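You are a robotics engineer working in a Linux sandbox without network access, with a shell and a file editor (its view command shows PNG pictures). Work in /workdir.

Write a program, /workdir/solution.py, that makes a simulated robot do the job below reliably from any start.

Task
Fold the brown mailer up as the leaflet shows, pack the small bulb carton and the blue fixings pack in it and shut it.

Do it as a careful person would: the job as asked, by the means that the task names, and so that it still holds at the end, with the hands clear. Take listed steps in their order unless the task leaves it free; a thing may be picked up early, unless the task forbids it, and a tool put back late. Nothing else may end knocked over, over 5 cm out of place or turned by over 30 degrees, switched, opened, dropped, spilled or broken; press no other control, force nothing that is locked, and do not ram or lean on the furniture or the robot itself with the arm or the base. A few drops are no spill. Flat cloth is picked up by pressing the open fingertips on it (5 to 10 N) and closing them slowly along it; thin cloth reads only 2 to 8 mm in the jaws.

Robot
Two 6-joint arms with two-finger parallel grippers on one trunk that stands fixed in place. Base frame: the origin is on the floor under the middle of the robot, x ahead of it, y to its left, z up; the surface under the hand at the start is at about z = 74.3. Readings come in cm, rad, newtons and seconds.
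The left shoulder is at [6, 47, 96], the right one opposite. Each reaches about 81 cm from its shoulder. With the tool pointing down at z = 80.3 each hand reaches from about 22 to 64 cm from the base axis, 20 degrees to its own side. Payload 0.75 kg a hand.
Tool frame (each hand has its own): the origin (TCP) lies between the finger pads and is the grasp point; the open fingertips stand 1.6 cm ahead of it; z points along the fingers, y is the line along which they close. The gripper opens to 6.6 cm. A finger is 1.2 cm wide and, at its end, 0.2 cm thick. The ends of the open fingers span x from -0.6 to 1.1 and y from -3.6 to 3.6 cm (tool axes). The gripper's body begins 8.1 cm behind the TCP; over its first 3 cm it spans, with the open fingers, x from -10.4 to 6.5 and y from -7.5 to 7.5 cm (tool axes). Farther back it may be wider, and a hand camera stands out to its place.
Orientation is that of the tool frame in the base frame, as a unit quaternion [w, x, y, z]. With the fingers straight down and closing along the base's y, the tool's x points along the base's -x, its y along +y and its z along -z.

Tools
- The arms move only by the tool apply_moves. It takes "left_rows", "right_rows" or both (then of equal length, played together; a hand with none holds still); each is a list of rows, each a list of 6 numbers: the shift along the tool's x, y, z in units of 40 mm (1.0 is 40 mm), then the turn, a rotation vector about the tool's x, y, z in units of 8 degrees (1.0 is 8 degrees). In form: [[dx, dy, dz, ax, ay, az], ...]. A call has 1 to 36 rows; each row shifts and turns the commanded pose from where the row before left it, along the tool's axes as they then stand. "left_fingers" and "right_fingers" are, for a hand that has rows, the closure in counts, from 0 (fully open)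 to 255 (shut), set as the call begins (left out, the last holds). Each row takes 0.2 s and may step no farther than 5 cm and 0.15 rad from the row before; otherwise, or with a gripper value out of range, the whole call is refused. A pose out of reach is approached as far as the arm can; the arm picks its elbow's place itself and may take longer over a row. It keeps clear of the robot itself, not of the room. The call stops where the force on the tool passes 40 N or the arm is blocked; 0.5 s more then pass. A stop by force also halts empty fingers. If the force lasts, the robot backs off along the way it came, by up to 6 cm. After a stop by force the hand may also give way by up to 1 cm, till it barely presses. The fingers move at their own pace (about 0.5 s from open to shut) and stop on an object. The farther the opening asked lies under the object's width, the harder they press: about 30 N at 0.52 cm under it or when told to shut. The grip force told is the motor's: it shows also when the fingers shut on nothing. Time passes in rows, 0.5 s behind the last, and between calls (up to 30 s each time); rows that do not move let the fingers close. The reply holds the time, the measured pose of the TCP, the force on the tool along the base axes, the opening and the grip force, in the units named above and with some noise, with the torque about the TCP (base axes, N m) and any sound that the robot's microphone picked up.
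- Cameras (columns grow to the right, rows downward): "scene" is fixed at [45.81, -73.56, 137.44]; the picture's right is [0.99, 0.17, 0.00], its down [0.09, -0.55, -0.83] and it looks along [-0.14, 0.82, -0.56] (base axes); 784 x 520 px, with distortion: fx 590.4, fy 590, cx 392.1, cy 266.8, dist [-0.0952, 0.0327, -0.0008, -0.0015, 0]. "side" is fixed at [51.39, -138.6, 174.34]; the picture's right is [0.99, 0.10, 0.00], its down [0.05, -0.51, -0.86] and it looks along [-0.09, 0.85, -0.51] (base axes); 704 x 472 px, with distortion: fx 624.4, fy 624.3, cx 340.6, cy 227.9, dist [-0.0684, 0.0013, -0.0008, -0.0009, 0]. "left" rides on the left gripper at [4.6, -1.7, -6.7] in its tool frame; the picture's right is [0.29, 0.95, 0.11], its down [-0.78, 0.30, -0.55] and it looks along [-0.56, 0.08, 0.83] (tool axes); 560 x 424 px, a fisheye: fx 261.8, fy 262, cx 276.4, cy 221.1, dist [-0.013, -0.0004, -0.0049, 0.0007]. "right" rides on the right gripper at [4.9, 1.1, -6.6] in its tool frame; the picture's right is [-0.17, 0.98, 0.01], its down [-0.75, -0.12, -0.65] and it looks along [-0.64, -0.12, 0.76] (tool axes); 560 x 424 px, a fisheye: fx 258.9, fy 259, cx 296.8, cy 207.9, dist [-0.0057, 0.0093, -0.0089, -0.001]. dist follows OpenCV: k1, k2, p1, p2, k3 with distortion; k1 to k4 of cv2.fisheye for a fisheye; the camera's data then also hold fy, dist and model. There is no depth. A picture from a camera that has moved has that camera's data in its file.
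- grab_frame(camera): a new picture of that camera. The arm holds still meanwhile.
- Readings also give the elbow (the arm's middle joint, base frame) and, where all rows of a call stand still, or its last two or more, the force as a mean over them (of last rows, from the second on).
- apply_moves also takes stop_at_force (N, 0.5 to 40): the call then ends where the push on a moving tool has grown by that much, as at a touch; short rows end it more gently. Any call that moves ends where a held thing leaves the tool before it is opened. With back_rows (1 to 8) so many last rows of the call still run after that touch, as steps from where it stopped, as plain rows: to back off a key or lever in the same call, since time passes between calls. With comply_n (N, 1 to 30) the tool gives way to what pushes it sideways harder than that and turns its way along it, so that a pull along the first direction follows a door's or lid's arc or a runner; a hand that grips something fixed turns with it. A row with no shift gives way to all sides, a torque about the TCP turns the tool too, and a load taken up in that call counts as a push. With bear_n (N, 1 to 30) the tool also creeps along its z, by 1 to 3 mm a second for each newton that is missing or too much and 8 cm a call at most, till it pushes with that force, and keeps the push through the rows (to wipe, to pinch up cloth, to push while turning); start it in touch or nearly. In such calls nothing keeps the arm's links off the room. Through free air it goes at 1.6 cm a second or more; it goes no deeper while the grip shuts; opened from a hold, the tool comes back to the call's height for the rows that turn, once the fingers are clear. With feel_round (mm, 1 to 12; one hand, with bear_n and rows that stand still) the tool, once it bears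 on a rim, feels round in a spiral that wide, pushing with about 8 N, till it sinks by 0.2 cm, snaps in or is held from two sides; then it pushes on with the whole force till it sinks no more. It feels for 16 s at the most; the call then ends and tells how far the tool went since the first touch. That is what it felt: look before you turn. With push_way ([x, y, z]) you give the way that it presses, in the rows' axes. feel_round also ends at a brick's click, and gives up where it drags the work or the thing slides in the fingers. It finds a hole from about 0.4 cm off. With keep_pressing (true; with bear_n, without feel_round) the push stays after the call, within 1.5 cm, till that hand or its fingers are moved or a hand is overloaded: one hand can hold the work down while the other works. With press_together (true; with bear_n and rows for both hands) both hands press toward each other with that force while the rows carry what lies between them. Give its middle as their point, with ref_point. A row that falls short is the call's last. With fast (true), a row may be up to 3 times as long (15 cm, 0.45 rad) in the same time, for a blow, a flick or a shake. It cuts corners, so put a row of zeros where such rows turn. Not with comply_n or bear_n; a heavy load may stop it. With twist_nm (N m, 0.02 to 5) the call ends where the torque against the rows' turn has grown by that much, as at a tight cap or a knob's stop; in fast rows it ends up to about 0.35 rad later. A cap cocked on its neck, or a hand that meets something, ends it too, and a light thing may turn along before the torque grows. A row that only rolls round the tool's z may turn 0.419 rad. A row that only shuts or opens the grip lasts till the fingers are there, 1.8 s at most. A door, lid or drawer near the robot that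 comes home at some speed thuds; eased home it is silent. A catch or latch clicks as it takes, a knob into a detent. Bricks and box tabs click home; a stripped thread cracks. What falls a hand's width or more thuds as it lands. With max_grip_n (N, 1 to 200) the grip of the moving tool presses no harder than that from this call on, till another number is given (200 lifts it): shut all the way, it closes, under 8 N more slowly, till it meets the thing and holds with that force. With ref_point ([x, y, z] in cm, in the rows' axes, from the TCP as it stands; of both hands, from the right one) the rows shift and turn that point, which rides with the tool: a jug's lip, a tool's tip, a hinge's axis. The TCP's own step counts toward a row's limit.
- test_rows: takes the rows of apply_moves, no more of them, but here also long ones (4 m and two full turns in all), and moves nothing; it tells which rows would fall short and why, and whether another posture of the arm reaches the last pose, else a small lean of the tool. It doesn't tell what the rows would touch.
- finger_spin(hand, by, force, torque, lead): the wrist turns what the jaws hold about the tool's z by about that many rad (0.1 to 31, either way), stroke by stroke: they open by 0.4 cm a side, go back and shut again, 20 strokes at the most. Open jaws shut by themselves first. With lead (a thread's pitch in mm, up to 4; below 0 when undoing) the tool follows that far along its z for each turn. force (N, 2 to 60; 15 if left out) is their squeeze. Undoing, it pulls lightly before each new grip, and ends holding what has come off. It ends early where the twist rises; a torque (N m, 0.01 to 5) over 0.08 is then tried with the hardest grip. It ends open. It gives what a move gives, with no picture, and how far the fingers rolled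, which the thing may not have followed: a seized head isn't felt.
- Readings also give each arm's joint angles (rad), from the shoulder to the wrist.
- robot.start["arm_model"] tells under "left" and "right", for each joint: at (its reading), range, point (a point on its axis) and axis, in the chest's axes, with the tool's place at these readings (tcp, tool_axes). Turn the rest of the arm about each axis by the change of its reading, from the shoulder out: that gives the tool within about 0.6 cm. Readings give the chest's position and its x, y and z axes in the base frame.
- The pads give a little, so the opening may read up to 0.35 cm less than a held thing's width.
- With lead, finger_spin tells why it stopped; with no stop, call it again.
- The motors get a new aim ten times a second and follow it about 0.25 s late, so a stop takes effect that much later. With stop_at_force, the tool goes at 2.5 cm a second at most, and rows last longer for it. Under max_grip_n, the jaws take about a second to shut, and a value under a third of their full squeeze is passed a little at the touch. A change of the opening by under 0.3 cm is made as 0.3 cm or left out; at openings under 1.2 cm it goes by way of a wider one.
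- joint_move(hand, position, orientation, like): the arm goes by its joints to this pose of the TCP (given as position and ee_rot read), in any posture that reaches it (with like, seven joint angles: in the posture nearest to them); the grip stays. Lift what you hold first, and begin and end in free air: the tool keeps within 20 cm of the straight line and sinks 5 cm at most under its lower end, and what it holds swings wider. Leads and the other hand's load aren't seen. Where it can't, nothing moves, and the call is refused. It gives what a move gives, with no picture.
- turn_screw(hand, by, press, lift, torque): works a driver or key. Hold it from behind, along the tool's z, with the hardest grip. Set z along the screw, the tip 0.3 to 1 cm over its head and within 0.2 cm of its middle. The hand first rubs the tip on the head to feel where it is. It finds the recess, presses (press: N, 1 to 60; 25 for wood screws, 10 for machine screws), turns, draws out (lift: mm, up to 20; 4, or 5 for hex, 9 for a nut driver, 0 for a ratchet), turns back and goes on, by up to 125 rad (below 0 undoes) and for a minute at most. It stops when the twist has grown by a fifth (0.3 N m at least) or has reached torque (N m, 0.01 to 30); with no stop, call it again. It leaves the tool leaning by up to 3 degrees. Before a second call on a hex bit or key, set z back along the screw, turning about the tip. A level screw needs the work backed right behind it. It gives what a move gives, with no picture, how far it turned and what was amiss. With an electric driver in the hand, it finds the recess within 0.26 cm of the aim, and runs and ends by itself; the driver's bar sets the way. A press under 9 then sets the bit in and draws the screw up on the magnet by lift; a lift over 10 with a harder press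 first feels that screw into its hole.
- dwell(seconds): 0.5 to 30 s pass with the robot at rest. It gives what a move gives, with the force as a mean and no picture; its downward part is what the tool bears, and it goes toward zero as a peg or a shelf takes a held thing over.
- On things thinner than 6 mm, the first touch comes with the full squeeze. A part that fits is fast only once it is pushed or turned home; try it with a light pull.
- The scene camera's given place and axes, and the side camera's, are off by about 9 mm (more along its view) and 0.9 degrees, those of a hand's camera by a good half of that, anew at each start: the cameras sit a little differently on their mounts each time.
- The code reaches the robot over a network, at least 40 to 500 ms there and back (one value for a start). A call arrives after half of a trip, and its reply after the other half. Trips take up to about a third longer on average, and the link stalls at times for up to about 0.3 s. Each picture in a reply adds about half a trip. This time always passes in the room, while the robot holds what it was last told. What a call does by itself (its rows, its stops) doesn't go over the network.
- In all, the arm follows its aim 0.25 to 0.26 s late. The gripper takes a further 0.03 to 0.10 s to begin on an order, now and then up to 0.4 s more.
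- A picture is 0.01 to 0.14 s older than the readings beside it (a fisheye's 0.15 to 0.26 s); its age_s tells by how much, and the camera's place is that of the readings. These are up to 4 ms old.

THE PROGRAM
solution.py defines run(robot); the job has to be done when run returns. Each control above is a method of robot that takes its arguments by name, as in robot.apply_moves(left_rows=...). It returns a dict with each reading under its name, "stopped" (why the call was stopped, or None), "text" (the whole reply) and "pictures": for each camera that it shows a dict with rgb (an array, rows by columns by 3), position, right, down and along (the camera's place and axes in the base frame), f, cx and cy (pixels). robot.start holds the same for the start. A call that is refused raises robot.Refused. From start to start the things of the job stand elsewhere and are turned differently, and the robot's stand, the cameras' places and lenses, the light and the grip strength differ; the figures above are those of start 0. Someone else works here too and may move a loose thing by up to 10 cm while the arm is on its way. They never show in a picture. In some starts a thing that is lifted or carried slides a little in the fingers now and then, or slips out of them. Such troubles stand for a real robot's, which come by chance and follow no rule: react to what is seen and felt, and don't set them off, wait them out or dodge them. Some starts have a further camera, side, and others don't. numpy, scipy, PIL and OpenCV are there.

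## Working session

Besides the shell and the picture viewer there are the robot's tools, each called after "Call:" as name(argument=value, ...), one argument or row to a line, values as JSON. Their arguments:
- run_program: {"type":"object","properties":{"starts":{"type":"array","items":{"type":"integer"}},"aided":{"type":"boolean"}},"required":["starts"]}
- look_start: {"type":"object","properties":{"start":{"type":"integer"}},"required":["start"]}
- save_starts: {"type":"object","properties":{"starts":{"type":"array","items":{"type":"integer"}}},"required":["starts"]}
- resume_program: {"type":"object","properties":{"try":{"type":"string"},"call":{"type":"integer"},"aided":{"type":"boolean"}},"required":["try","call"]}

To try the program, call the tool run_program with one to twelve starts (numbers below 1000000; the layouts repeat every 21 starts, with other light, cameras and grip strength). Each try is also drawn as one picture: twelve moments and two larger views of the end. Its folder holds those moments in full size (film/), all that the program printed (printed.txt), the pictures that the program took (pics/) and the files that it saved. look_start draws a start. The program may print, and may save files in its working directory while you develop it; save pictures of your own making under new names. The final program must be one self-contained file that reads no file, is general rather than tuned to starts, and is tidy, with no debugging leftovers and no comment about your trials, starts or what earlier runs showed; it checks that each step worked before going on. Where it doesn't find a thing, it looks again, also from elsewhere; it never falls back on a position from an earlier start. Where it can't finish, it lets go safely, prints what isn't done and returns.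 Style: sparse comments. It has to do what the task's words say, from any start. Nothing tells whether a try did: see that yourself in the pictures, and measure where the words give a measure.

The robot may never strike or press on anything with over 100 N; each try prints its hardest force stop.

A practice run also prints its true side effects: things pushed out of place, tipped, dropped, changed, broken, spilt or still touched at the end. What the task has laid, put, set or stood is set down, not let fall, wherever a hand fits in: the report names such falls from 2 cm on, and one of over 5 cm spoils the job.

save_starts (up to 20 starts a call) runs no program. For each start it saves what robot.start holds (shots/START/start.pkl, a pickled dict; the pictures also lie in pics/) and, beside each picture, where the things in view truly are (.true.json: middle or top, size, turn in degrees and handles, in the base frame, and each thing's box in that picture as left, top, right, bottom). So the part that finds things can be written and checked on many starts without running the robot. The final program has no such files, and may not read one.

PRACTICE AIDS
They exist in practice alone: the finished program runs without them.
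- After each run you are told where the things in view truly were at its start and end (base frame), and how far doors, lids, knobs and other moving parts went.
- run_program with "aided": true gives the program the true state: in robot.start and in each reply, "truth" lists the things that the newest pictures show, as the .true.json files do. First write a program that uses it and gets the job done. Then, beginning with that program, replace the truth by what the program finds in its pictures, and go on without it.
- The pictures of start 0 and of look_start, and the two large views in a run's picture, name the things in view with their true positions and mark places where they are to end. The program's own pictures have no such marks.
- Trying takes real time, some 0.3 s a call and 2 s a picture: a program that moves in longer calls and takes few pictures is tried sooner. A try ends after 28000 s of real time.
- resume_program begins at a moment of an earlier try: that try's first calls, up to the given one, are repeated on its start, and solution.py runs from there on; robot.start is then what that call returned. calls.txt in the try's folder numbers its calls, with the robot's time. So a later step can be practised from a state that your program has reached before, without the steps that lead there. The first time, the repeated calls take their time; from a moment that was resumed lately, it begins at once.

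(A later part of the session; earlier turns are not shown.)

```bash
cd /workdir && sed -n 1,420p src/50_job.py
```

```text
# The job

SURVEY = [(36, -22, 22, 0, 0, -170), (47, -14, 11, 10, -10, -30), (28, -19, 11, 30, 15, -50),
          (29, -10, 10, 25, 5, 140), (41, -8, 13, -25, 50, 70), (37, -23, 10, -20, 35, -160),
          (37, -20, 9, -30, 50, -60), (33, -24, 14, 5, 15, -110)]

WORK_ZONES = np.array([[(18, 70), (-24.5, 28)], [(33, 41), (-31.5, 34)], [(33, 51), (0, 34)]])
FOOTHOLD = np.vstack([BLANK_EDGE[BLANK_EDGE[:, 0] > -4.5, :2], [(21, 15), (21, 19), (21, 23)]])
TOP_VIEW = pose(tool(0, 10, -140), (-5.6, -6.5, 20.5))
SIDE_VIEW = pose(tool(0, 26, -90), (2, -21, 18))
LOW_VIEW = pose(tool(0, 38, -90), (0, -24, 11))
OVER_WALL = 8.0
Load = namedtuple("Load", "hand name grasp place size")

# Pries: panel, its width, pin inside and along the crease, heading, lean, squeeze, the angle that stays.
PRY_INNER = ("inner", 5.43, 0.4, 0, 180, 27, 8, 10)
PRY_EAR = ("back_ear", 4.76, 1.4, 7.7, 180, 27, 8, 14)
PRY_FRONT = ("front", 5.7, 0.45, -6, -90, 25, 10, 11)

# Strokes: panel, opening, finger, last force, seconds held, and rows of angle, point on the blank, attitude.
EAR_UP = ("back_ear", 3.5, -1, 0, 0, [(0, 7.7, -12.6, 0, 40, 180), (50, 7.7, -12.45, 0, 40, 180)])
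BACK = ("back", 0, 0, 3.5, 18, [(40, 14.3, -7.8, -22, 68, -114), (70, 13.3, -7.8, -21, 68, -115),
                                (100, 13.2, -7.8, -20, 68, -116), (153, 13, -7.8, -15, 50, -118)])
FRONT = ("front", 4.5, 1, 5, 10, [(0, -10, 5.7, 38, 0, -90), (150, -10.2, 5.7, 40, 0, -90)])
BACK_EAR = ("back_ear", 0, 0, 1.5, 10, [(0, 6.4, -12.8, -2, 41, 49), (70, 6.5, -12.7, 2, 42, 1),
                                        (156, 7.2, -12.6, 16, 48, -27)])
FRONT_EAR = ("front_ear", 0, 0, 1.5, 10, [(-30, -6.4, -12.8, 0, 44, -122), (0, -6.4, -12.8, 7, 47, -138),
                                          (70, -6.4, -12.7, 7, 45, -167), (153, -6.7, -12.6, -2, 43, -206)])


class Job(Rig):
    def __init__(self, robot):
        super().__init__(robot)
        self.station, self.bench = None, 36.6

    def tour(self, rise):
        """Pictures of the table from many sides, with both hands moving as mirror images."""
        pictures = {hand: [] for hand in SIDE}
        for x, y, z, *attitude in SURVEY:
            q = joints("right", pose(tool(*attitude), (x, y, self.M[2, 3] + z + rise)))
            routes = {}
            for hand, arm in self.arms.items():
                halfway = chain(hand, (q + joints(hand, arm.goal)) / 2)[0]
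                routes[hand] = [joints(hand, shifted(halfway, (0, 7 * SIDE[hand], 3))), q]
            self.sweep(routes)
            for hand in SIDE:
                pictures[hand].append(self.look(hand))
        for hand, arm in self.arms.items():
            arm.palette = learn_palette(pictures[hand], self.M[2, 3])
            for picture in pictures[hand]:
                picture.balance(arm)
        return pictures

    def survey(self):
        """Finds the flat blank and calibrates both arms on it."""
        mounts = {hand: arm.mount for hand, arm in self.arms.items()}
        for rise in 0, 2, 4:
            pictures = self.tour(rise)
            both = pictures["left"] + pictures["right"]
            M, good = calibrate(self.arms, pictures, find_blank(both, self.M[2, 3]))
            if good:
                self.M = M
                return both
            for hand, arm in self.arms.items():
                arm.offset, arm.mount = np.zeros(6), mounts[hand]
        raise Stuck("the flat mailer was not found")

    def scan(self, hand, x=35):
        for y, lean in (16, 8), (25, -10), (38, -12):
            self.travel(hand, sided(hand, pose(tool(0, lean, -90), (x, -y, self.M[2, 3] + 24))), WIDE)
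            yield self.look(hand)

    def spot(self, name, pictures):
        """Takes over the best sighting of a thing, if there is a good one."""
        seen = [fit for picture in pictures
                for fit in sightings(picture, name, self.M[2, 3], picture.covered(self.M, self.angles)) if fit[0] < 0.33]
        if seen:
            self.items[name] = min(seen, key=lambda fit: fit[0])[1:]
        return bool(seen)

    def find(self, name, pictures):
        """Finds a thing in these pictures, or else by looking over the whole table."""
        for x in 35, 44, 27:
            if self.spot(name, pictures):
                return
            pictures = [picture for hand in SIDE for picture in self.views(hand) + list(self.scan(hand, x))]
        if not self.spot(name, pictures):
            raise Stuck(f"the {name} was not found")

    def make_room(self):
        """Chooses where to fold, moves the things to pack out of the hands' way, and slides the blank there."""
        pictures = self.survey()
        scans = [picture for hand in SIDE for picture in self.scan(hand)]
        for name in SIZES:
            if not self.spot(name, scans):
                self.find(name, pictures)
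        room = table_room(pictures + scans, self.M, self.items)

        def cramped(place):
            lack = np.maximum(1.5 - room_at(room, FOOTHOLD + place), 0)
            return 20 * lack.max() + 60 * lack.mean() + np.linalg.norm(np.subtract(place, (33, 3)))

        self.station = min(((x, y) for x in np.arange(29.5, 36.1, 0.5) for y in range(1, 7)), key=cramped)
        goal = flat_pose(*self.station, 0, 0)
        swept = np.vstack([apply(blend(self.M, goal, t), BLANK_EDGE[::3]) for t in np.linspace(0, 1, 7)])
        spots = GROUND[(abs(GROUND[..., 0] - 37) < 12) & (abs(abs(GROUND[..., 1]) - 37) < 12)][:, :2]

        def in_way(points):
            gap = np.minimum(box_distance(points[:, None], WORK_ZONES).min(1), cdist(points, swept[:, :2]).min(1) - 1)
            return np.maximum(4.3 - gap, 0)

        for name in SIZES:
            for _ in range(3):
                here = self.items[name][0][:2, 3]
                if in_way(here[None]) > 0.8:
                    cost = 20 * (in_way(spots) + np.maximum(4.5 - room_at(room, spots), 0)) + cdist([here], spots)[0]
                    self.handle(name, self.put_aside, spots[np.argmin(cost + 1e3 * (spots[:, 1] * here[1] < 0))])
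        self.bench += np.clip(2 - room_at(room, np.array([(self.bench - 4, -8.5), (self.bench - 4, 10)])).min(), 0, 1)
        self.observe("left")
        self.place("left", *self.station)

    def at(self, hand, R, point, lead=(0, 0, 0)):
        """The hand's pose that puts its own point lead at a point of the mailer's frame."""
        return self.M @ sided(hand, pose(R, np.asarray(point, float) - R @ lead))

    def press(self, hand, T, force, opening):
        self.travel(hand, shifted(T, 2.2 * Z), opening)
        self.move(hand, [shifted(T, 0.8 * Z)] * 2, step=0.6)
        self.arms[hand].correct()
        self.move(hand, T, step=0.5)
        self.move(hand, T, push=-force * Z)

    def hold(self, hand, u, force):
        """Holds the mailer down by its flat side wall."""
        T = self.at(hand, tool(0, 43, -90), (u, -13.7, CARD), 0.49 * X)
        too_near = max(2.4 - box_distance(hand_points(hand, T, WIDE), PLATFORM).min(), 0)
        self.press(hand, shifted(T, too_near * self.M[:3, 0]), force, 4.4)

    def let_go(self, hand):
        T = self.arms[hand].goal
        self.move(hand, shifted(T, 0.2 * Z), step=0.1)
        self.move(hand, shifted(T, 2 * Z))

    def park(self, hand, view=SIDE_VIEW):
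        x, y, z = self.M[:3, 3]
        self.travel(hand, shifted(sided(hand, view), (np.clip(x, 31, 43), np.clip(y, -3, 5), z)), WIDE)

    def views(self, hand, *more):
        """Pictures of the mailer from several sides; free hands end up parked."""
        other, pictures = OTHER[hand], []
        if not self.arms[other].push.any():
            self.park(other)
            pictures.append(self.look(other))
        for view in TOP_VIEW, *more, SIDE_VIEW:
            self.park(hand, view)
            pictures.append(self.look(hand))
        return pictures

    def observe(self, hand, **expected):
        """Sees how the mailer stands after a step that should have left some creases at these angles."""
        expected = {named(hand, name): angle for name, angle in expected.items()}
        before, self.angles = self.angles, {**self.angles, **expected}
        fits = [follow(self.views(hand), self.M, before, expected)]
        if fits[0][0] < 0.72:
            pictures = self.views(hand, LOW_VIEW)
            walls = {name: self.angles[name] for name in ("front", "back", "lid", "left outer", "right outer")}
            fits = [follow(pictures, self.M, before, {**loose, **expected}) for loose in ({}, walls)]
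        share, M, angles = max(fits, key=lambda fit: fit[0])
        if share < 0.55:
            raise Stuck("the mailer is no longer recognised")
        self.M, self.angles = M, angles

    def withdraw(self, hand):
        """Puts back or lets go of whatever the hand has, and backs it away."""
        arm = self.arms[hand]
        if self.load and self.load.hand == hand:
            self.wait(1.5)
            if arm.opening > self.load.size[1] - 0.9:
                above = shifted(self.load.grasp, OVER_WALL * Z)
                self.move(hand, shifted(arm.goal, (above - arm.goal)[2, 3] * Z))
                self.travel(hand, above)
                self.set_down(hand, self.load.grasp, 1)
            self.load = None
        T = arm.pose
        self.move(hand, [T] * 3, grip=min(arm.opening + 1.5, WIDE), max_grip_n=200)
        self.move(hand, shifted(T, 2 * Z - 4 * T[:3, 2]))

    def until(self, hand, panel, wanted, step, *arguments, least=None):
        """Repeats a step till a panel stays folded that far, or at least as far as the next steps need."""
        crease = named(hand, panel)
        for _ in range(3):
            if self.angles[crease] >= wanted:
                return
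            try:
                step(hand, *arguments)
            except Stuck:
                self.withdraw(hand)
                self.observe(hand, **{panel: wanted})
        if self.angles[crease] < (least or wanted):
            raise Stuck(f"the {crease} panel does not stay folded")

    def slide(self, goal):
        """Pins both side walls with the fingertips and moves the mailer along the table."""
        def pinned(hand, M):
            point = apply(M, pins[hand])
            R = tool(np.clip(1.5 * (point[0] - 36), -18, 8), 30, -90)
            return shifted(sided(hand, pose(R, R @ X * -0.49)), point)

        pins, tracks = {}, {}
        for hand, side in SIDE.items():
            pins[hand] = np.array([0, 13.5 * side, CARD])
            if self.angles["back"] < 20:
                pins[hand][:2] = np.clip(36 - apply(self.M, pins[hand])[0], -3, 4.2), 12 * side
            self.press(hand, pinned(hand, self.M), 8, 0)
            count = int(np.linalg.norm((goal - self.M)[:2, 3]) + 14 * abs(turn_between(self.M, goal)[2])) + 3
            way = [pinned(hand, blend(self.M, goal, t)) for t in np.linspace(0, 1.12, count)]
            tracks[hand] = [(B, 3 * unit((B - A)[:3, 3]) - 8 * Z) for A, B in zip(way, way[1:])]
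        self.play(tracks)
        self.M = goal
        self.play({hand: [(shifted(arm.goal, 0.2 * Z), arm.push * k) for k in (0.6, 0.3, 0)] for hand, arm in self.arms.items()})
        self.play({hand: [(shifted(arm.goal, k * Z), arm.push) for k in (1, 2)] for hand, arm in self.arms.items()})

    def place(self, hand, x, y):
        goal = flat_pose(x, y, self.M[2, 3], 0)
        for slack in 1, 1, 1, 1, 1.5, 2:
            if max(np.linalg.norm((self.M - goal)[:2, 3]) / 1.2, abs(turn_between(self.M, goal)[2]) / rad(5)) < slack:
                return
            self.slide(goal)
            self.observe(hand)
        raise Stuck("the mailer does not slide into place")

    def frame(self, hand, panel, **angles):
        """A panel's pose, as if on the right side, with some creases set to other angles."""
        angles = {**self.angles, **{named(hand, name): angle for name, angle in angles.items()}}
        return sided(hand, fold(angles)[named(hand, panel)])

    def pry(self, hand, how):
        """Pins the card inside a crease with one finger and tips the panel up by its edge with the other."""
        panel, radius, inside, along, heading, lean, squeeze, stays = how
        _, point, axis, _ = PANELS[named("right", panel)]
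        out, angle = np.cross(Z, axis), rad(max(self.angles[named(hand, panel)], 0))
        pivot = [*point, CARD] + along * np.abs(axis) - inside * out
        R = tool(0, 0, heading)
        depth = radius * np.sin(angle)

        def held(angle, slack=0.0):
            x, z = inside + radius * np.cos(angle), radius * np.sin(angle) - CARD
            tilt = np.arctan2(z, x) - np.arcsin(depth / np.hypot(x, z))
            width = np.sqrt(x * x + z * z - depth ** 2) + slack
            return self.at(hand, rotation(axis * tilt) @ R, pivot, -Y * np.sign(R[:, 1] @ out) * width / 2), tilt

        arm, start, press = self.arms[hand], held(angle, 0.43)[0], -(6 + 1.5 * squeeze) * Z
        width, inward = inside + radius * np.cos(angle), unit((held(angle)[0] - start)[:3, 3])
        self.travel(hand, shifted(start, (2.3 + depth) * Z), width + 0.43)
        self.approach(hand, shifted(start, (0.6 + depth) * Z))
        self.move(hand, start, step=0.4)
        self.move(hand, start, push=-9 * Z)
        self.move(hand, [held(angle)[0]] * 2, push=2.5 * inward - 9 * Z)
        self.move(hand, [held(angle)[0]] * 3, push=arm.push, grip=width - 0.15)
        self.move(hand, [held(angle)[0]] * 6, push=press, grip=0, max_grip_n=squeeze)
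        angles = angle + np.r_[np.arange(0, 0.06, 0.012), np.arange(0.08, 1.5, 0.05)]
        self.move(hand, [T for T, tilt in map(held, angles) if tilt < rad(lean)], push=press)
        self.wait(3)
        stays *= arm.opening > 4
        self.move(hand, [arm.goal] * 3 + [shifted(arm.goal, 0.3 * Z)], grip=arm.opening + 0.1)
        self.move(hand, [arm.goal] * 2 + [shifted(arm.goal, -(2.3 + depth) * arm.goal[:3, 2])], grip=WIDE, max_grip_n=200)
        self.observe(hand, **{panel: stays})

    def touch(self, hand, panel, point, R, opening=0.0, finger=0, gap=0.0, **angles):
        """The pose in which a finger (or both, if shut) bears on a panel's outer face, and the way it pushes."""
        T, lead = self.frame(hand, panel, **angles), finger * opening / 2 * Y
        own = finger_points(opening, 0.2)
        own = (own[own[:, 1] * finger >= 0] - lead) @ R.T @ T[:3, :3] + (*point, 0)
        under = [name for name in PANELS if depth_in(name, point) > -0.6]
        tip = apply(T, (*point, -max(p[2] for p in own for name in under if depth_in(name, p) > 0)))
        if tip[2] < 0.25:
            tip += R[:, 2] * (0.25 - tip[2]) / R[2, 2]
        return self.at(hand, R, tip - gap * unit(T[:3, 2] * (1, 1, 0)), lead), (self.M @ sided(hand, T))[:3, 2]

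    def insist(self, hand, within=0.45):
        """Makes up for the give of the arm under a load."""
        arm = self.arms[hand]
        for _ in range(3):
            if np.linalg.norm((arm.pose - arm.goal)[:3, 3]) > within:
                arm.correct(0.04)
                self.move(hand, [arm.goal] * 2, push=arm.push)

    def bend(self, hand, stroke, last=None):
        """Folds a panel with a fingertip and lets it spring back."""
        panel, opening, finger, force, seconds, keys = stroke

        def contact(angle, gap=0.0):
            u, v, *attitude = between(keys, angle)
            return self.touch(hand, panel, (u, v), tool(*attitude), opening, finger, gap, **{panel: angle})

        first = self.angles[named(hand, panel)]
        last, seconds = (last, 0.5) if last else (keys[-1][0], seconds)
        low = contact(first)[1][2] > 0.9
        ready = contact(first, 1.9 if low else 1.0)[0]
        self.travel(hand, shifted(ready, 2 * Z if low else -3 * ready[:3, 2]), opening)
        self.approach(hand, ready, 0.15 if low else 0.4)
        self.move(hand, contact(first)[0], step=0.5)
        angles = np.linspace(first, last, int(abs(last - first) / 5) + 2)
        shares = np.interp(angles, (first, keys[-1][0]), (0.2, 1))
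        self.play({hand: [(T, way * force * share) for (T, way), share in zip(map(contact, angles), shares)]})
        if seconds:
            self.insist(hand)
            self.wait(seconds)
            self.arms[hand].trim *= 0.3
            self.move(hand, [contact(*key)[0] for key in np.linspace((last, 0), (77, 0.8), 10)[1:]], step=1.5)
            ears = {f"{side} {panel} ear": -10 for side in SIDE if self.angles.get(f"{side} {panel} ear", 90) < 30}
            self.observe(hand, **{panel: 88}, **ears)

    def lift_back(self, hand):
        """Lifts the back wall and the lid half way, by an ear."""
        other = OTHER[hand]

        def fork(wall, ear, radius, past, slant, aside=0.0):
            T = self.frame(hand, "back ear", back=wall, back_ear=ear)
            R = T[:3, :3] @ axes_from(rotation(Z * rad(slant)) @ Y, -X)
            return self.at(hand, R, apply(T, (5.4 + radius, -8.99 - past, CARD / 2 + aside)))

        self.until(hand, "back_ear", 8, self.pry, PRY_EAR, least=5)
        self.hold(other, -2.3, 10)
        self.bend(hand, EAR_UP)
        self.move(hand, fork(0, 50, 3, 2, 30, 1.4), step=0.6)
        self.move(hand, fork(0, 50, 3, 1.8, 30, 0.4), step=0.4, grip=1.3)
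        self.move(hand, [fork(0, 50, 3, 1.8, 30)] * 4, grip=0)
        self.let_go(other)
        self.park(other)
        self.move(hand, [fork(wall, np.interp(wall, (15, 70, 90), (50, 10, -3)), 3, 1.8, 30) for wall in range(10, 101, 10)])
        self.move(hand, [fork(wall, 0, 3.3, 1.8, 30) for wall in range(90, 50, -8)])
        self.move(hand, [fork(56, 0, 3.3, 1.8, 30)] * 3, grip=2.2)
        self.move(hand, fork(56, 0, 3.3, 7, 30))
        self.observe(hand, back=43, back_ear=8)

    def raise_back(self, hand):
        self.until(hand, "back", 30, self.lift_back)
        self.hold(OTHER[hand], -2.3, 18)
        self.until(hand, "back", 85, self.bend, BACK, least=76)
        self.let_go(OTHER[hand])

    def raise_front(self, hand):
        self.until(hand, "front", 6.5, self.pry, PRY_FRONT, least=4.5)
        self.hold(OTHER[hand], 2.3, 20)
        self.until(hand, "front", 80, self.bend, FRONT, least=72)

    def fold_ears(self, hand):
        for stroke in BACK_EAR, FRONT_EAR:
            self.until(hand, stroke[0], 82, self.bend, stroke, least=60)

    def clamp_front(self, hand, v=-3.8, lean=35, height=3.0, upright=88, tilt=0):
        """Takes the front wall between the fingers, sets it upright and bears down on it."""
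        def fork(angle, tilt=0.0, away=0.0):
            R = self.frame(hand, "front", front=angle - tilt)[:3, :3] @ axes_from(rotation(Z * rad(lean)) @ X, -Y)
            wall = self.frame(hand, "front", front=min(angle, 90))
            return self.at(hand, R, apply(wall, (-5.4 - height - away, v - away * np.tan(rad(lean)), CARD / 2 + tilt / 30)))

        for _ in range(3):
            angle = self.angles["front"]
            self.travel(hand, fork(angle, tilt, 7.3 - height), 2.8)
            self.move(hand, fork(angle, tilt))
            self.move(hand, [fork(a) for a in np.linspace(angle, upright, 4)], grip=1.2)
            self.move(hand, [fork(upright)] * 4, grip=0)
            if 0.08 < self.arms[hand].opening < 0.7:
                self.angles["front"] = 88
                return self.move(hand, fork(upright), push=-8 * Z)
            self.unclamp(hand)
            self.observe(hand)
        raise Stuck("the front wall could not be taken")

    def straighten_back(self, hand):
        if self.angles["back"] < 86:
            self.bend(hand, BACK, last=93)

    def raise_side(self, hand):
        """Scoops the side wall up. If only its upper part comes, the ears are in its way and are folded further."""
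        def under(outer, gap=0.0):
            depth, lean = between([(0, 1.2, 40), (40, 1.8, 40), (90, 2.5, 22)], outer)
            return self.touch(hand, "inner", (0, depth - 21.25), tool(0, lean, 180), 3.5, -1, gap,
                              outer=outer, inner=self.angles[hand + " inner"] + min(outer / 3, 10))[0]

        first = self.angles[hand + " outer"]
        self.travel(hand, shifted(under(first, 1.7), 2 * Z), 3.5)
        self.approach(hand, under(first, 1.7), 0.15)
        self.move(hand, under(first), step=0.5)
        self.move(hand, [under(outer) for outer in np.linspace(first, 90, 18)], step=1.5)
        self.move(hand, [under(*key) for key in np.linspace((85, 0), (48, 1.5), 6)], step=2)
        self.observe(hand, outer=40, top=1, inner=13)
        if self.angles[hand + " outer"] < 15 < self.angles[hand + " top"]:
            for stroke in BACK_EAR, FRONT_EAR:
                self.bend(hand, stroke)

    def roll_over(self, hand, clicks):
        """Rolls the inner wall over the ears and down into the box."""
        def onto(outer, top, inner, radius, lean, gap=0.0):
            return self.touch(hand, "inner", (-0.5, -15.82 - radius), tool(12, lean, 0), 4.2, -1, gap,
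                              outer=outer, top=top, inner=inner)

        outer, top, inner = [self.angles[f"{hand} {panel}"] for panel in ("outer", "top", "inner")]
        keys = [(outer, top, inner, 4, 14, 0), (82, 5, 15, 3.5, 14, 0.5), (90, 8, 18, 1.5, 14, 1), (90, 50, 20, 1.3, 14, 4),
                (90, 75, 25, 1.6, 14, 4), (90, 80, 35, 3.3, 8, 3), (90, 83, 55, 4.3, 0, 2)]
        if top + inner > 60:
            keys[:-1] = [(outer, top, inner, 1.5, 14, 0), (outer, top, inner, 1.5, 14, 3), (92, top, inner, 1.5, 14, 4),
                         (90, 125 - inner, inner, 3.3, 8, 3)]
        keys = np.array(keys)
        ready = onto(*keys[0, :5], 1.2)[0]
        self.travel(hand, shifted(ready, 2 * Z), 4.2)
        self.move(hand, ready)
        for a, b, force in zip(keys[:, :5], keys[1:, :5], keys[1:, 5]):
            self.move(hand, [onto(*key)[0] for key in np.linspace(a, b, 7)], push=force * onto(*b)[1])
        self.lock_side(hand, clicks)

    def astride(self, hand, opening, lean, height, outside=0.0):
        """A pose with one finger on each side of a side wall."""
        return self.at(hand, tool(12, lean, 0), (-0.7, -9.48 - outside, height), max(opening, 1.2) / 2 * Y)

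    def lock_side(self, hand, clicks):
        """Pinches the foot of the double wall and rocks it down till the tabs click into their slots."""
        self.move(hand, [self.astride(hand, 4.2, -2, 1.4, 0.2)] * 2, push=-2 * Z, step=0.4)
```

```bash
cd /workdir && sed -n '421,$p' src/50_job.py
```

```text
        for opening, lean in (3.2, -1), (2.3, 2), (0, 5):
            self.move(hand, [self.astride(hand, opening, lean, 1.35)] * 3, step=0.3, grip=opening)
        for lean, force in (1, 9), (-3, 15), (-5, 18), (3, 18), (-5, 20), (3, 18), (-5, 20):
            self.move(hand, [self.astride(hand, 0, lean, 1.1)] * 2, push=-force * Z)
            if self.clicks >= clicks or self.arms[hand].opening < 0.4:
                break
        self.move(hand, [self.astride(hand, 0, 0, 1.1)] * 2, push=-4 * Z)
        self.unclamp(hand)
        self.angles.update({hand + " back ear": 90, hand + " front ear": 90})
        self.observe(hand, outer=90, top=80, inner=100)

    def seat_tabs(self, hand, clicks):
        for u in -0.7, -2.5, 0.5:
            if self.clicks < clicks:
                self.press(hand, self.at(hand, tool(14, 5, 0), (u, -8.9, 6.1), -0.49 * X), 17, 0)
                self.wait(1)
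                self.let_go(hand)
                self.observe(hand)

    def fold_side(self, hand, clicks):
        self.until(hand, "outer", 28, self.raise_side)
        self.until(hand, "outer", 80, self.roll_over, clicks)
        self.angles.update({hand + " outer": 90, hand + " top": 80, hand + " inner": 100})
        self.seat_tabs(hand, clicks)

    def clamp_side(self, hand):
        for _ in range(3):
            self.travel(hand, self.astride(hand, 2.4, 5, 7.5, 0.6), 2.4)
            self.move(hand, self.astride(hand, 2.4, 2, 2, 0.6))
            self.move(hand, [self.astride(hand, 0, 2, 2)] * 4, grip=0)
            if 0.4 < self.arms[hand].opening < 1.5:
                return self.move(hand, self.astride(hand, 0, 2, 2), push=-10 * Z)
            self.unclamp(hand)
            self.observe(hand)
        raise Stuck("the side wall could not be taken")

    def unclamp(self, hand, tilt=0):
        T = self.arms[hand].goal
        self.move(hand, [T] * 2)
        self.move(hand, [T] * 3, grip=2.6)
        ahead, up = self.M[:3, 0], T[:3, 2] / T[2, 2] * (self.M[2, 3] + 7.3 - T[2, 3])
        T = pose(rotation(-self.M[:3, 1] * rad(tilt)) @ T[:3, :3], T[:3, 3] + ahead * tilt / 40)
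        self.move(hand, [T, shifted(T, up - ahead * (up @ ahead))])

    def drag(self, hand, x, y):
        """Slides the box, which that hand has clamped, to a place."""
        arm, goal = self.arms[hand], flat_pose(x, y, self.M[2, 3], 0)
        grasp, held = inv(self.M) @ arm.goal, inv(arm.pose) @ self.M
        self.move(hand, arm.goal, push=-Z)
        self.move(hand, [goal @ grasp] * 2, push=-Z)
        self.M = levelled(arm.pose @ held, self.M[2, 3])

    def fold_tuck(self, hand):
        def fork(angle, away=0.0):
            T = self.frame(hand, "tuck", tuck=angle)
            R = T[:3, :3] @ axes_from(rotation(Z * rad(25)) @ Y, X)
            return self.at(hand, R, apply(T, (24.3, -5.3, CARD / 2)), away * Z)

        first = self.angles["tuck"]
        self.travel(hand, fork(first, 4.5), 3)
        self.move(hand, fork(first))
        self.move(hand, [fork(first)] * 4, grip=0)
        self.move(hand, [fork(angle) for angle in np.linspace(first, 112, 15)], push=2 * self.M[:3, 0])
        self.move(hand, [fork(angle) for angle in range(105, 54, -10)])
        self.move(hand, [fork(55)] * 3, grip=2.5)
        self.move(hand, fork(55, 4.5))
        self.observe(hand, tuck=55)

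    def swing_wing(self, hand):
        """One finger swings the wing round; then the other backs the lid and both pinch the crease."""
        lid = self.frame(hand, "lid")

        def attitude(turn):
            return lid[:3, :3] @ rotation(Y * rad(90)) @ rotation(Z * rad(turn)) @ tool(0, 70, -90)

        def swing(angle, gap=0.0):
            radius, give = between([(3, 3.7, 0), (14, 3.7, 0.6), (50, 3.5, 0.6), (100, 3.2, 0.4)], angle)
            T, way = self.touch(hand, "wing", (16, -8.2 - radius), attitude(32), 4, 1, gap, wing=angle)
            return shifted(T, -give * self.M[:3, 0]), way

        def pinch(opening, turn, depth, gap=0.0):
            return self.at(hand, attitude(turn), apply(lid, (16, depth - 8.2, -gap)), -opening / 2 * Y)

        first = self.angles[hand + " wing"]
        ready = swing(first, 1.2)[0]
        self.travel(hand, shifted(ready, -2.5 * ready[:3, 2]), 4)
        self.move(hand, [ready, swing(first)[0]], step=0.5)
        for angles in np.linspace(first, 100, 15).reshape(3, -1):
            self.move(hand, [swing(angle)[0] for angle in angles], push=3 * swing(angles[-1])[1])
        for opening, turn, depth, force in (2.8, 24, 2.8, 3), (1.3, 12, 3.1, 1):
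            self.move(hand, [pinch(opening, turn, depth)] * 2, push=force * swing(90)[1], grip=opening)
        self.wait(3)
        self.move(hand, [pinch(3.8, 18, 2.5, 0.4), pinch(3.8, 24, -2.5, 0.8)], grip=3.8)

    def fold_wing(self, hand):
        self.clamp_front(OTHER[hand], -0.3, 10, 2.2, 96, 14)
        try:
            self.swing_wing(hand)
        except Stuck:
            self.withdraw(hand)
        self.unclamp(OTHER[hand], 20)
        self.observe(OTHER[hand], **{hand + " wing": 95})

    def back_up(self, hand):
        """Sets the fingertips behind the box so that it cannot slide away."""
        R = rotation(Z * rad(32)) @ tool(0, 58, -90)
        far, near = [self.touch(hand, "back", (10.2, -2), R, gap=gap)[0] for gap in (1.8, 0.05)]
        self.travel(hand, far, 0)
        self.move(hand, near, step=0.4)

    def corner(self, hand, lid, tuck, inset, opening):
        """A pose with one fingertip on the lid and the other on the tuck."""
        rear = apply(self.frame(hand, "lid", lid=lid), (21.71 - inset, 0, 0))
        line = apply(self.frame(hand, "tuck", lid=lid, tuck=tuck), [(u, 0, 0) for u in np.arange(23.5, 29, 0.02)])
        across = unit(line[np.argmin(np.abs(np.linalg.norm(line - rear, axis=1) - opening))] - rear)
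        R = rotation(Y * np.arcsin(across[2])) @ tool(0, np.interp(lid, (0, 50), (36, 12)), -90)
        return self.at(hand, R, rear, -opening / 2 * Y)

    def lower_lid(self, hand):
        """Brings the lid half way down, with the tuck square to it and the other hand behind the box."""
        lid = self.angles["lid"]
        R = sided(hand, inv(self.M) @ self.corner(hand, lid, 90, 1.8, 4.4))[:3, :3]
        path, ways = zip(*[self.touch(hand, "tuck", (25.5, 0), R, 4.4, 1, tuck=tuck) for tuck in range(45, 91, 9)])
        if lid > 25:
            self.back_up(OTHER[hand])
        self.travel(hand, shifted(path[0], -1.2 * ways[0]), 4.4)
        self.move(hand, path, step=0.6)
        self.move(hand, self.corner(hand, lid, 92, 2, 4.4), push=-3 * Z)
        self.move(hand, [self.corner(hand, angle, 92, 2, 4.4) for angle in np.linspace(lid, 48, 12)], push=-3 * Z)
        self.angles.update(lid=45, tuck=95)
        if lid <= 25:
            self.back_up(OTHER[hand])

    def tuck_in(self, hand):
        """Steers the tuck down behind the front wall. Where it lands on the wall, the box is pushed closer."""
        other, ahead = OTHER[hand], self.M[:3, 0]
        arm, behind = self.arms[hand], self.arms[other].goal

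        def steer(*lids):
            for lid in lids:
                self.move(hand, [self.corner(hand, lid, 118, 2.3, 3.1)] * 2, push=2 * ahead - 3 * Z, step=0.4, grip=3.1)
                self.insist(other, 0.3)
            return (arm.pose - arm.goal)[2, 3]

        steer(48)
        for closer in 0.5, 0.9, 1.3:
            self.move(other, [shifted(behind, -closer * ahead)] * 2)
            free_lag = steer(55)
            if steer(62, 69) < free_lag + 0.9:
                self.arms[other].trim *= 0
                self.play({hand: [(self.corner(hand, 70, 95, 2.2, 4.6), -3 * Z)] * 3,
                           other: [(shifted(behind, 0.5 * ahead), 0 * Z)] * 3}, {hand: 4.6})
                return
            steer(50)
        raise Stuck("the tuck does not pass the front wall")

    def shut_lid(self, hand):
        other = OTHER[hand]
        try:
            self.lower_lid(hand)
            self.tuck_in(hand)
            for lid in 77, 84, 92:
                T = self.at(hand, tool(25, 12, -90), apply(self.frame(hand, "lid", lid=lid), (19.7, 0, 0)), -2.3 * Y)
                self.move(hand, [T, T], push=-4 * Z, step=0.4)
            self.move(hand, shifted(T, -5 * T[:3, 2]), step=0.5)
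        except Stuck:
            self.withdraw(hand)
        self.move(other, shifted(self.arms[other].pose, 2.5 * self.M[:3, 0]))
        self.angles["tuck"] = 55
        self.observe(hand, lid=90, tuck=90)

    def press_lid(self, hand):
        way = [self.at(hand, tool(15, 12, -90), apply(self.frame(hand, "lid", lid=lid), (20, 0, 0)))
               for lid in np.linspace(min(self.angles["lid"], 86) - 8, 92, 10)]
        self.travel(hand, way[0], 0)
        self.move(hand, way, push=-9 * Z)
        self.wait(2)
        self.move(hand, way[::-2])
        self.observe(hand, lid=90, tuck=90)

    def grasp(self, hand, T, size):
        """The easier of the two ways to take a thing across its width, and how wide the fingers may open there."""
        centre = (*T[:2, 3], self.M[2, 3] + 0.5 * size[2] - 0.4)
        ways = [pose(T[:3, :3] @ rotation(Z * turn) @ tool(17, 0, 0), centre) for turn in (0, np.pi)]
        card = apply(self.M, card_points(self.angles))
        G = max(ways, key=lambda G: min(8 * joint_room(joints(hand, G)), *self.clearance(hand, G, WIDE, card)[[0, 2]]))
        return G, WIDE if finger_distance(G, WIDE, card) > 0.4 else size[1] + 1

    def pick(self, hand, name):
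        arm = self.arms[hand]
        for _ in range(4):
            aim = self.grasp(hand, *self.items[name])[0]
            self.travel(hand, shifted(aim, 6.5 * Z), WIDE)
            self.find(name, [self.look(hand)])
            (G, opening), size = self.grasp(hand, *self.items[name]), self.items[name][1]
            if np.linalg.norm((G - aim)[:3, 3]) < 1.2 and np.linalg.norm(turn_between(G, aim)) < 0.3:
                break
        self.travel(hand, shifted(G, 6.5 * Z), opening)
        self.approach(hand, shifted(G, (size[2] / 2 + 1) * Z), 0.2)
        self.move(hand, [G, G], step=0.6)
        self.move(hand, [G] * 7, grip=0, max_grip_n=7)
        if abs(arm.opening - size[1]) > 0.9:
            raise Stuck(f"the fingers missed the {name}")
        self.load = Load(hand, name, G, *self.items[name])

    def set_down(self, hand, G, rise):
        self.move(hand, [shifted(G, 0.8 * Z)])
        self.move(hand, [G, G], step=0.3, push=-1.5 * Z)
        load, self.load = self.load, None
        self.items[load.name] = G @ inv(load.grasp) @ load.place, load.size
        self.move(hand, [G] * 3, grip=self.arms[hand].opening + 0.9, max_grip_n=200)
        self.move(hand, shifted(G, rise * Z))

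    def handle(self, name, carry, *arguments):
        """Picks a thing up, carries it somewhere, and sees where it lies afterwards."""
        hand = "left" if self.items[name][0][1, 3] > self.M[1, 3] else "right"
        try:
            self.pick(hand, name)
            carry(hand, *arguments)
        except Stuck:
            self.withdraw(hand)
        self.find(name, [self.look(hand)])
        return hand

    def put_aside(self, hand, spot):
        G = self.load.grasp
        end = pose(G[:3, :3], (*spot, G[2, 3]))
        self.move(hand, [shifted(G, 1.2 * Z), shifted(end, 1.2 * Z)])
        self.set_down(hand, end, 6.5)

    def put_in(self, hand):
        G = self.load.grasp
        height, v = G[2, 3] - self.M[2, 3], self.load.size[1] / 2 - 5.3
        if any(self.packed(name) and SIDE[hand] * self.corners(name)[:, 1].mean() > 0 for name in SIZES):
            v = -v
        slot = self.at(hand, tool(17, 0, 0), (0.4, v, height))
        beside = self.at(hand, tool(17, 0, 0), (-1.5, -17, height))
        if abs(apply(inv(self.M), G[:3, 3])[1]) > 16:
            self.move(hand, shifted(G, 3.5 * Z))
            self.travel(hand, shifted(beside, 3.5 * Z))
            G = beside
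        self.move(hand, shifted(G, OVER_WALL * Z), step=1.5)
        self.travel(hand, shifted(slot, OVER_WALL * Z))
        self.approach(hand, shifted(slot, 6.3 * Z), 0.2)
        self.set_down(hand, slot, 6.5)

    def corners(self, name):
        T, size = self.items[name]
        return apply(inv(self.M) @ T, CORNERS * size)

    def packed(self, name):
        return np.all(abs(self.corners(name) - (0.6, 0, 0)) < (5.3, 7.8, 5))

    def pack(self, name):
        for _ in range(5):
            self.observe(self.handle(name, self.put_in))
            if self.packed(name):
                return
        raise Stuck(f"the {name} does not lie in the box")

    def raise_walls(self):
        for hand in SIDE:
            self.until(hand, "inner", 6, self.pry, PRY_INNER, least=4)
            self.place(hand, *self.station)
        self.raise_back("left")
        self.place("right", 43.1, -3)
        self.raise_front("right")
        self.let_go("left")
        self.place("right", 37.7, 1)

    def fold_sides(self):
        self.hold("left", 0, 14)
        self.fold_ears("right")
        self.clamp_front("right")
        self.let_go("left")
        self.observe("left")
        self.fold_ears("left")
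        self.straighten_back("left")
        self.fold_side("left", clicks=2)
        self.clamp_side("left")
        self.unclamp("right")
        self.observe("right")
        self.fold_side("right", clicks=4)
        self.drag("left", self.bench, 0.5)
        self.unclamp("left")
        self.observe("left")
        self.seat_tabs("left", clicks=4)

    def shut_box(self):
        self.clamp_front("left")
        self.until("right", "tuck", 40, self.fold_tuck)
        self.unclamp("left")
        for hand in "right", "left":
            self.until(hand, "wing", 80, self.fold_wing, least=70)
        self.until("right", "lid", 66, self.shut_lid)
        self.press_lid("right")
        self.until("right", "lid", 83, self.press_lid)
        if self.angles["tuck"] < 45:
            raise Stuck("the tuck is not behind the front wall")


def run(robot):
    job = Job(robot)
    steps = [("laying the mailer ready", job.make_room),
             ("raising the front and back walls", job.raise_walls),
             ("folding the side walls", job.fold_sides),
             ("packing the bulb carton", lambda: job.pack(CARTON)),
             ("packing the fixings pack", lambda: job.pack(PACK)),
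             ("shutting the lid", job.shut_box)]
    try:
        while steps:
            steps[0][1]()
            del steps[0]
    except (Stuck, robot.Refused) as trouble:
        print(f"Stopped: {trouble}. Not done: {', '.join(name for name, _ in steps)}.")
        for hand in SIDE:
            with suppress(Stuck, robot.Refused):
                job.withdraw(hand)
        return
    print("The mailer is folded, packed and shut." + " Not all four tabs were heard to click." * (job.clicks < 4))
```

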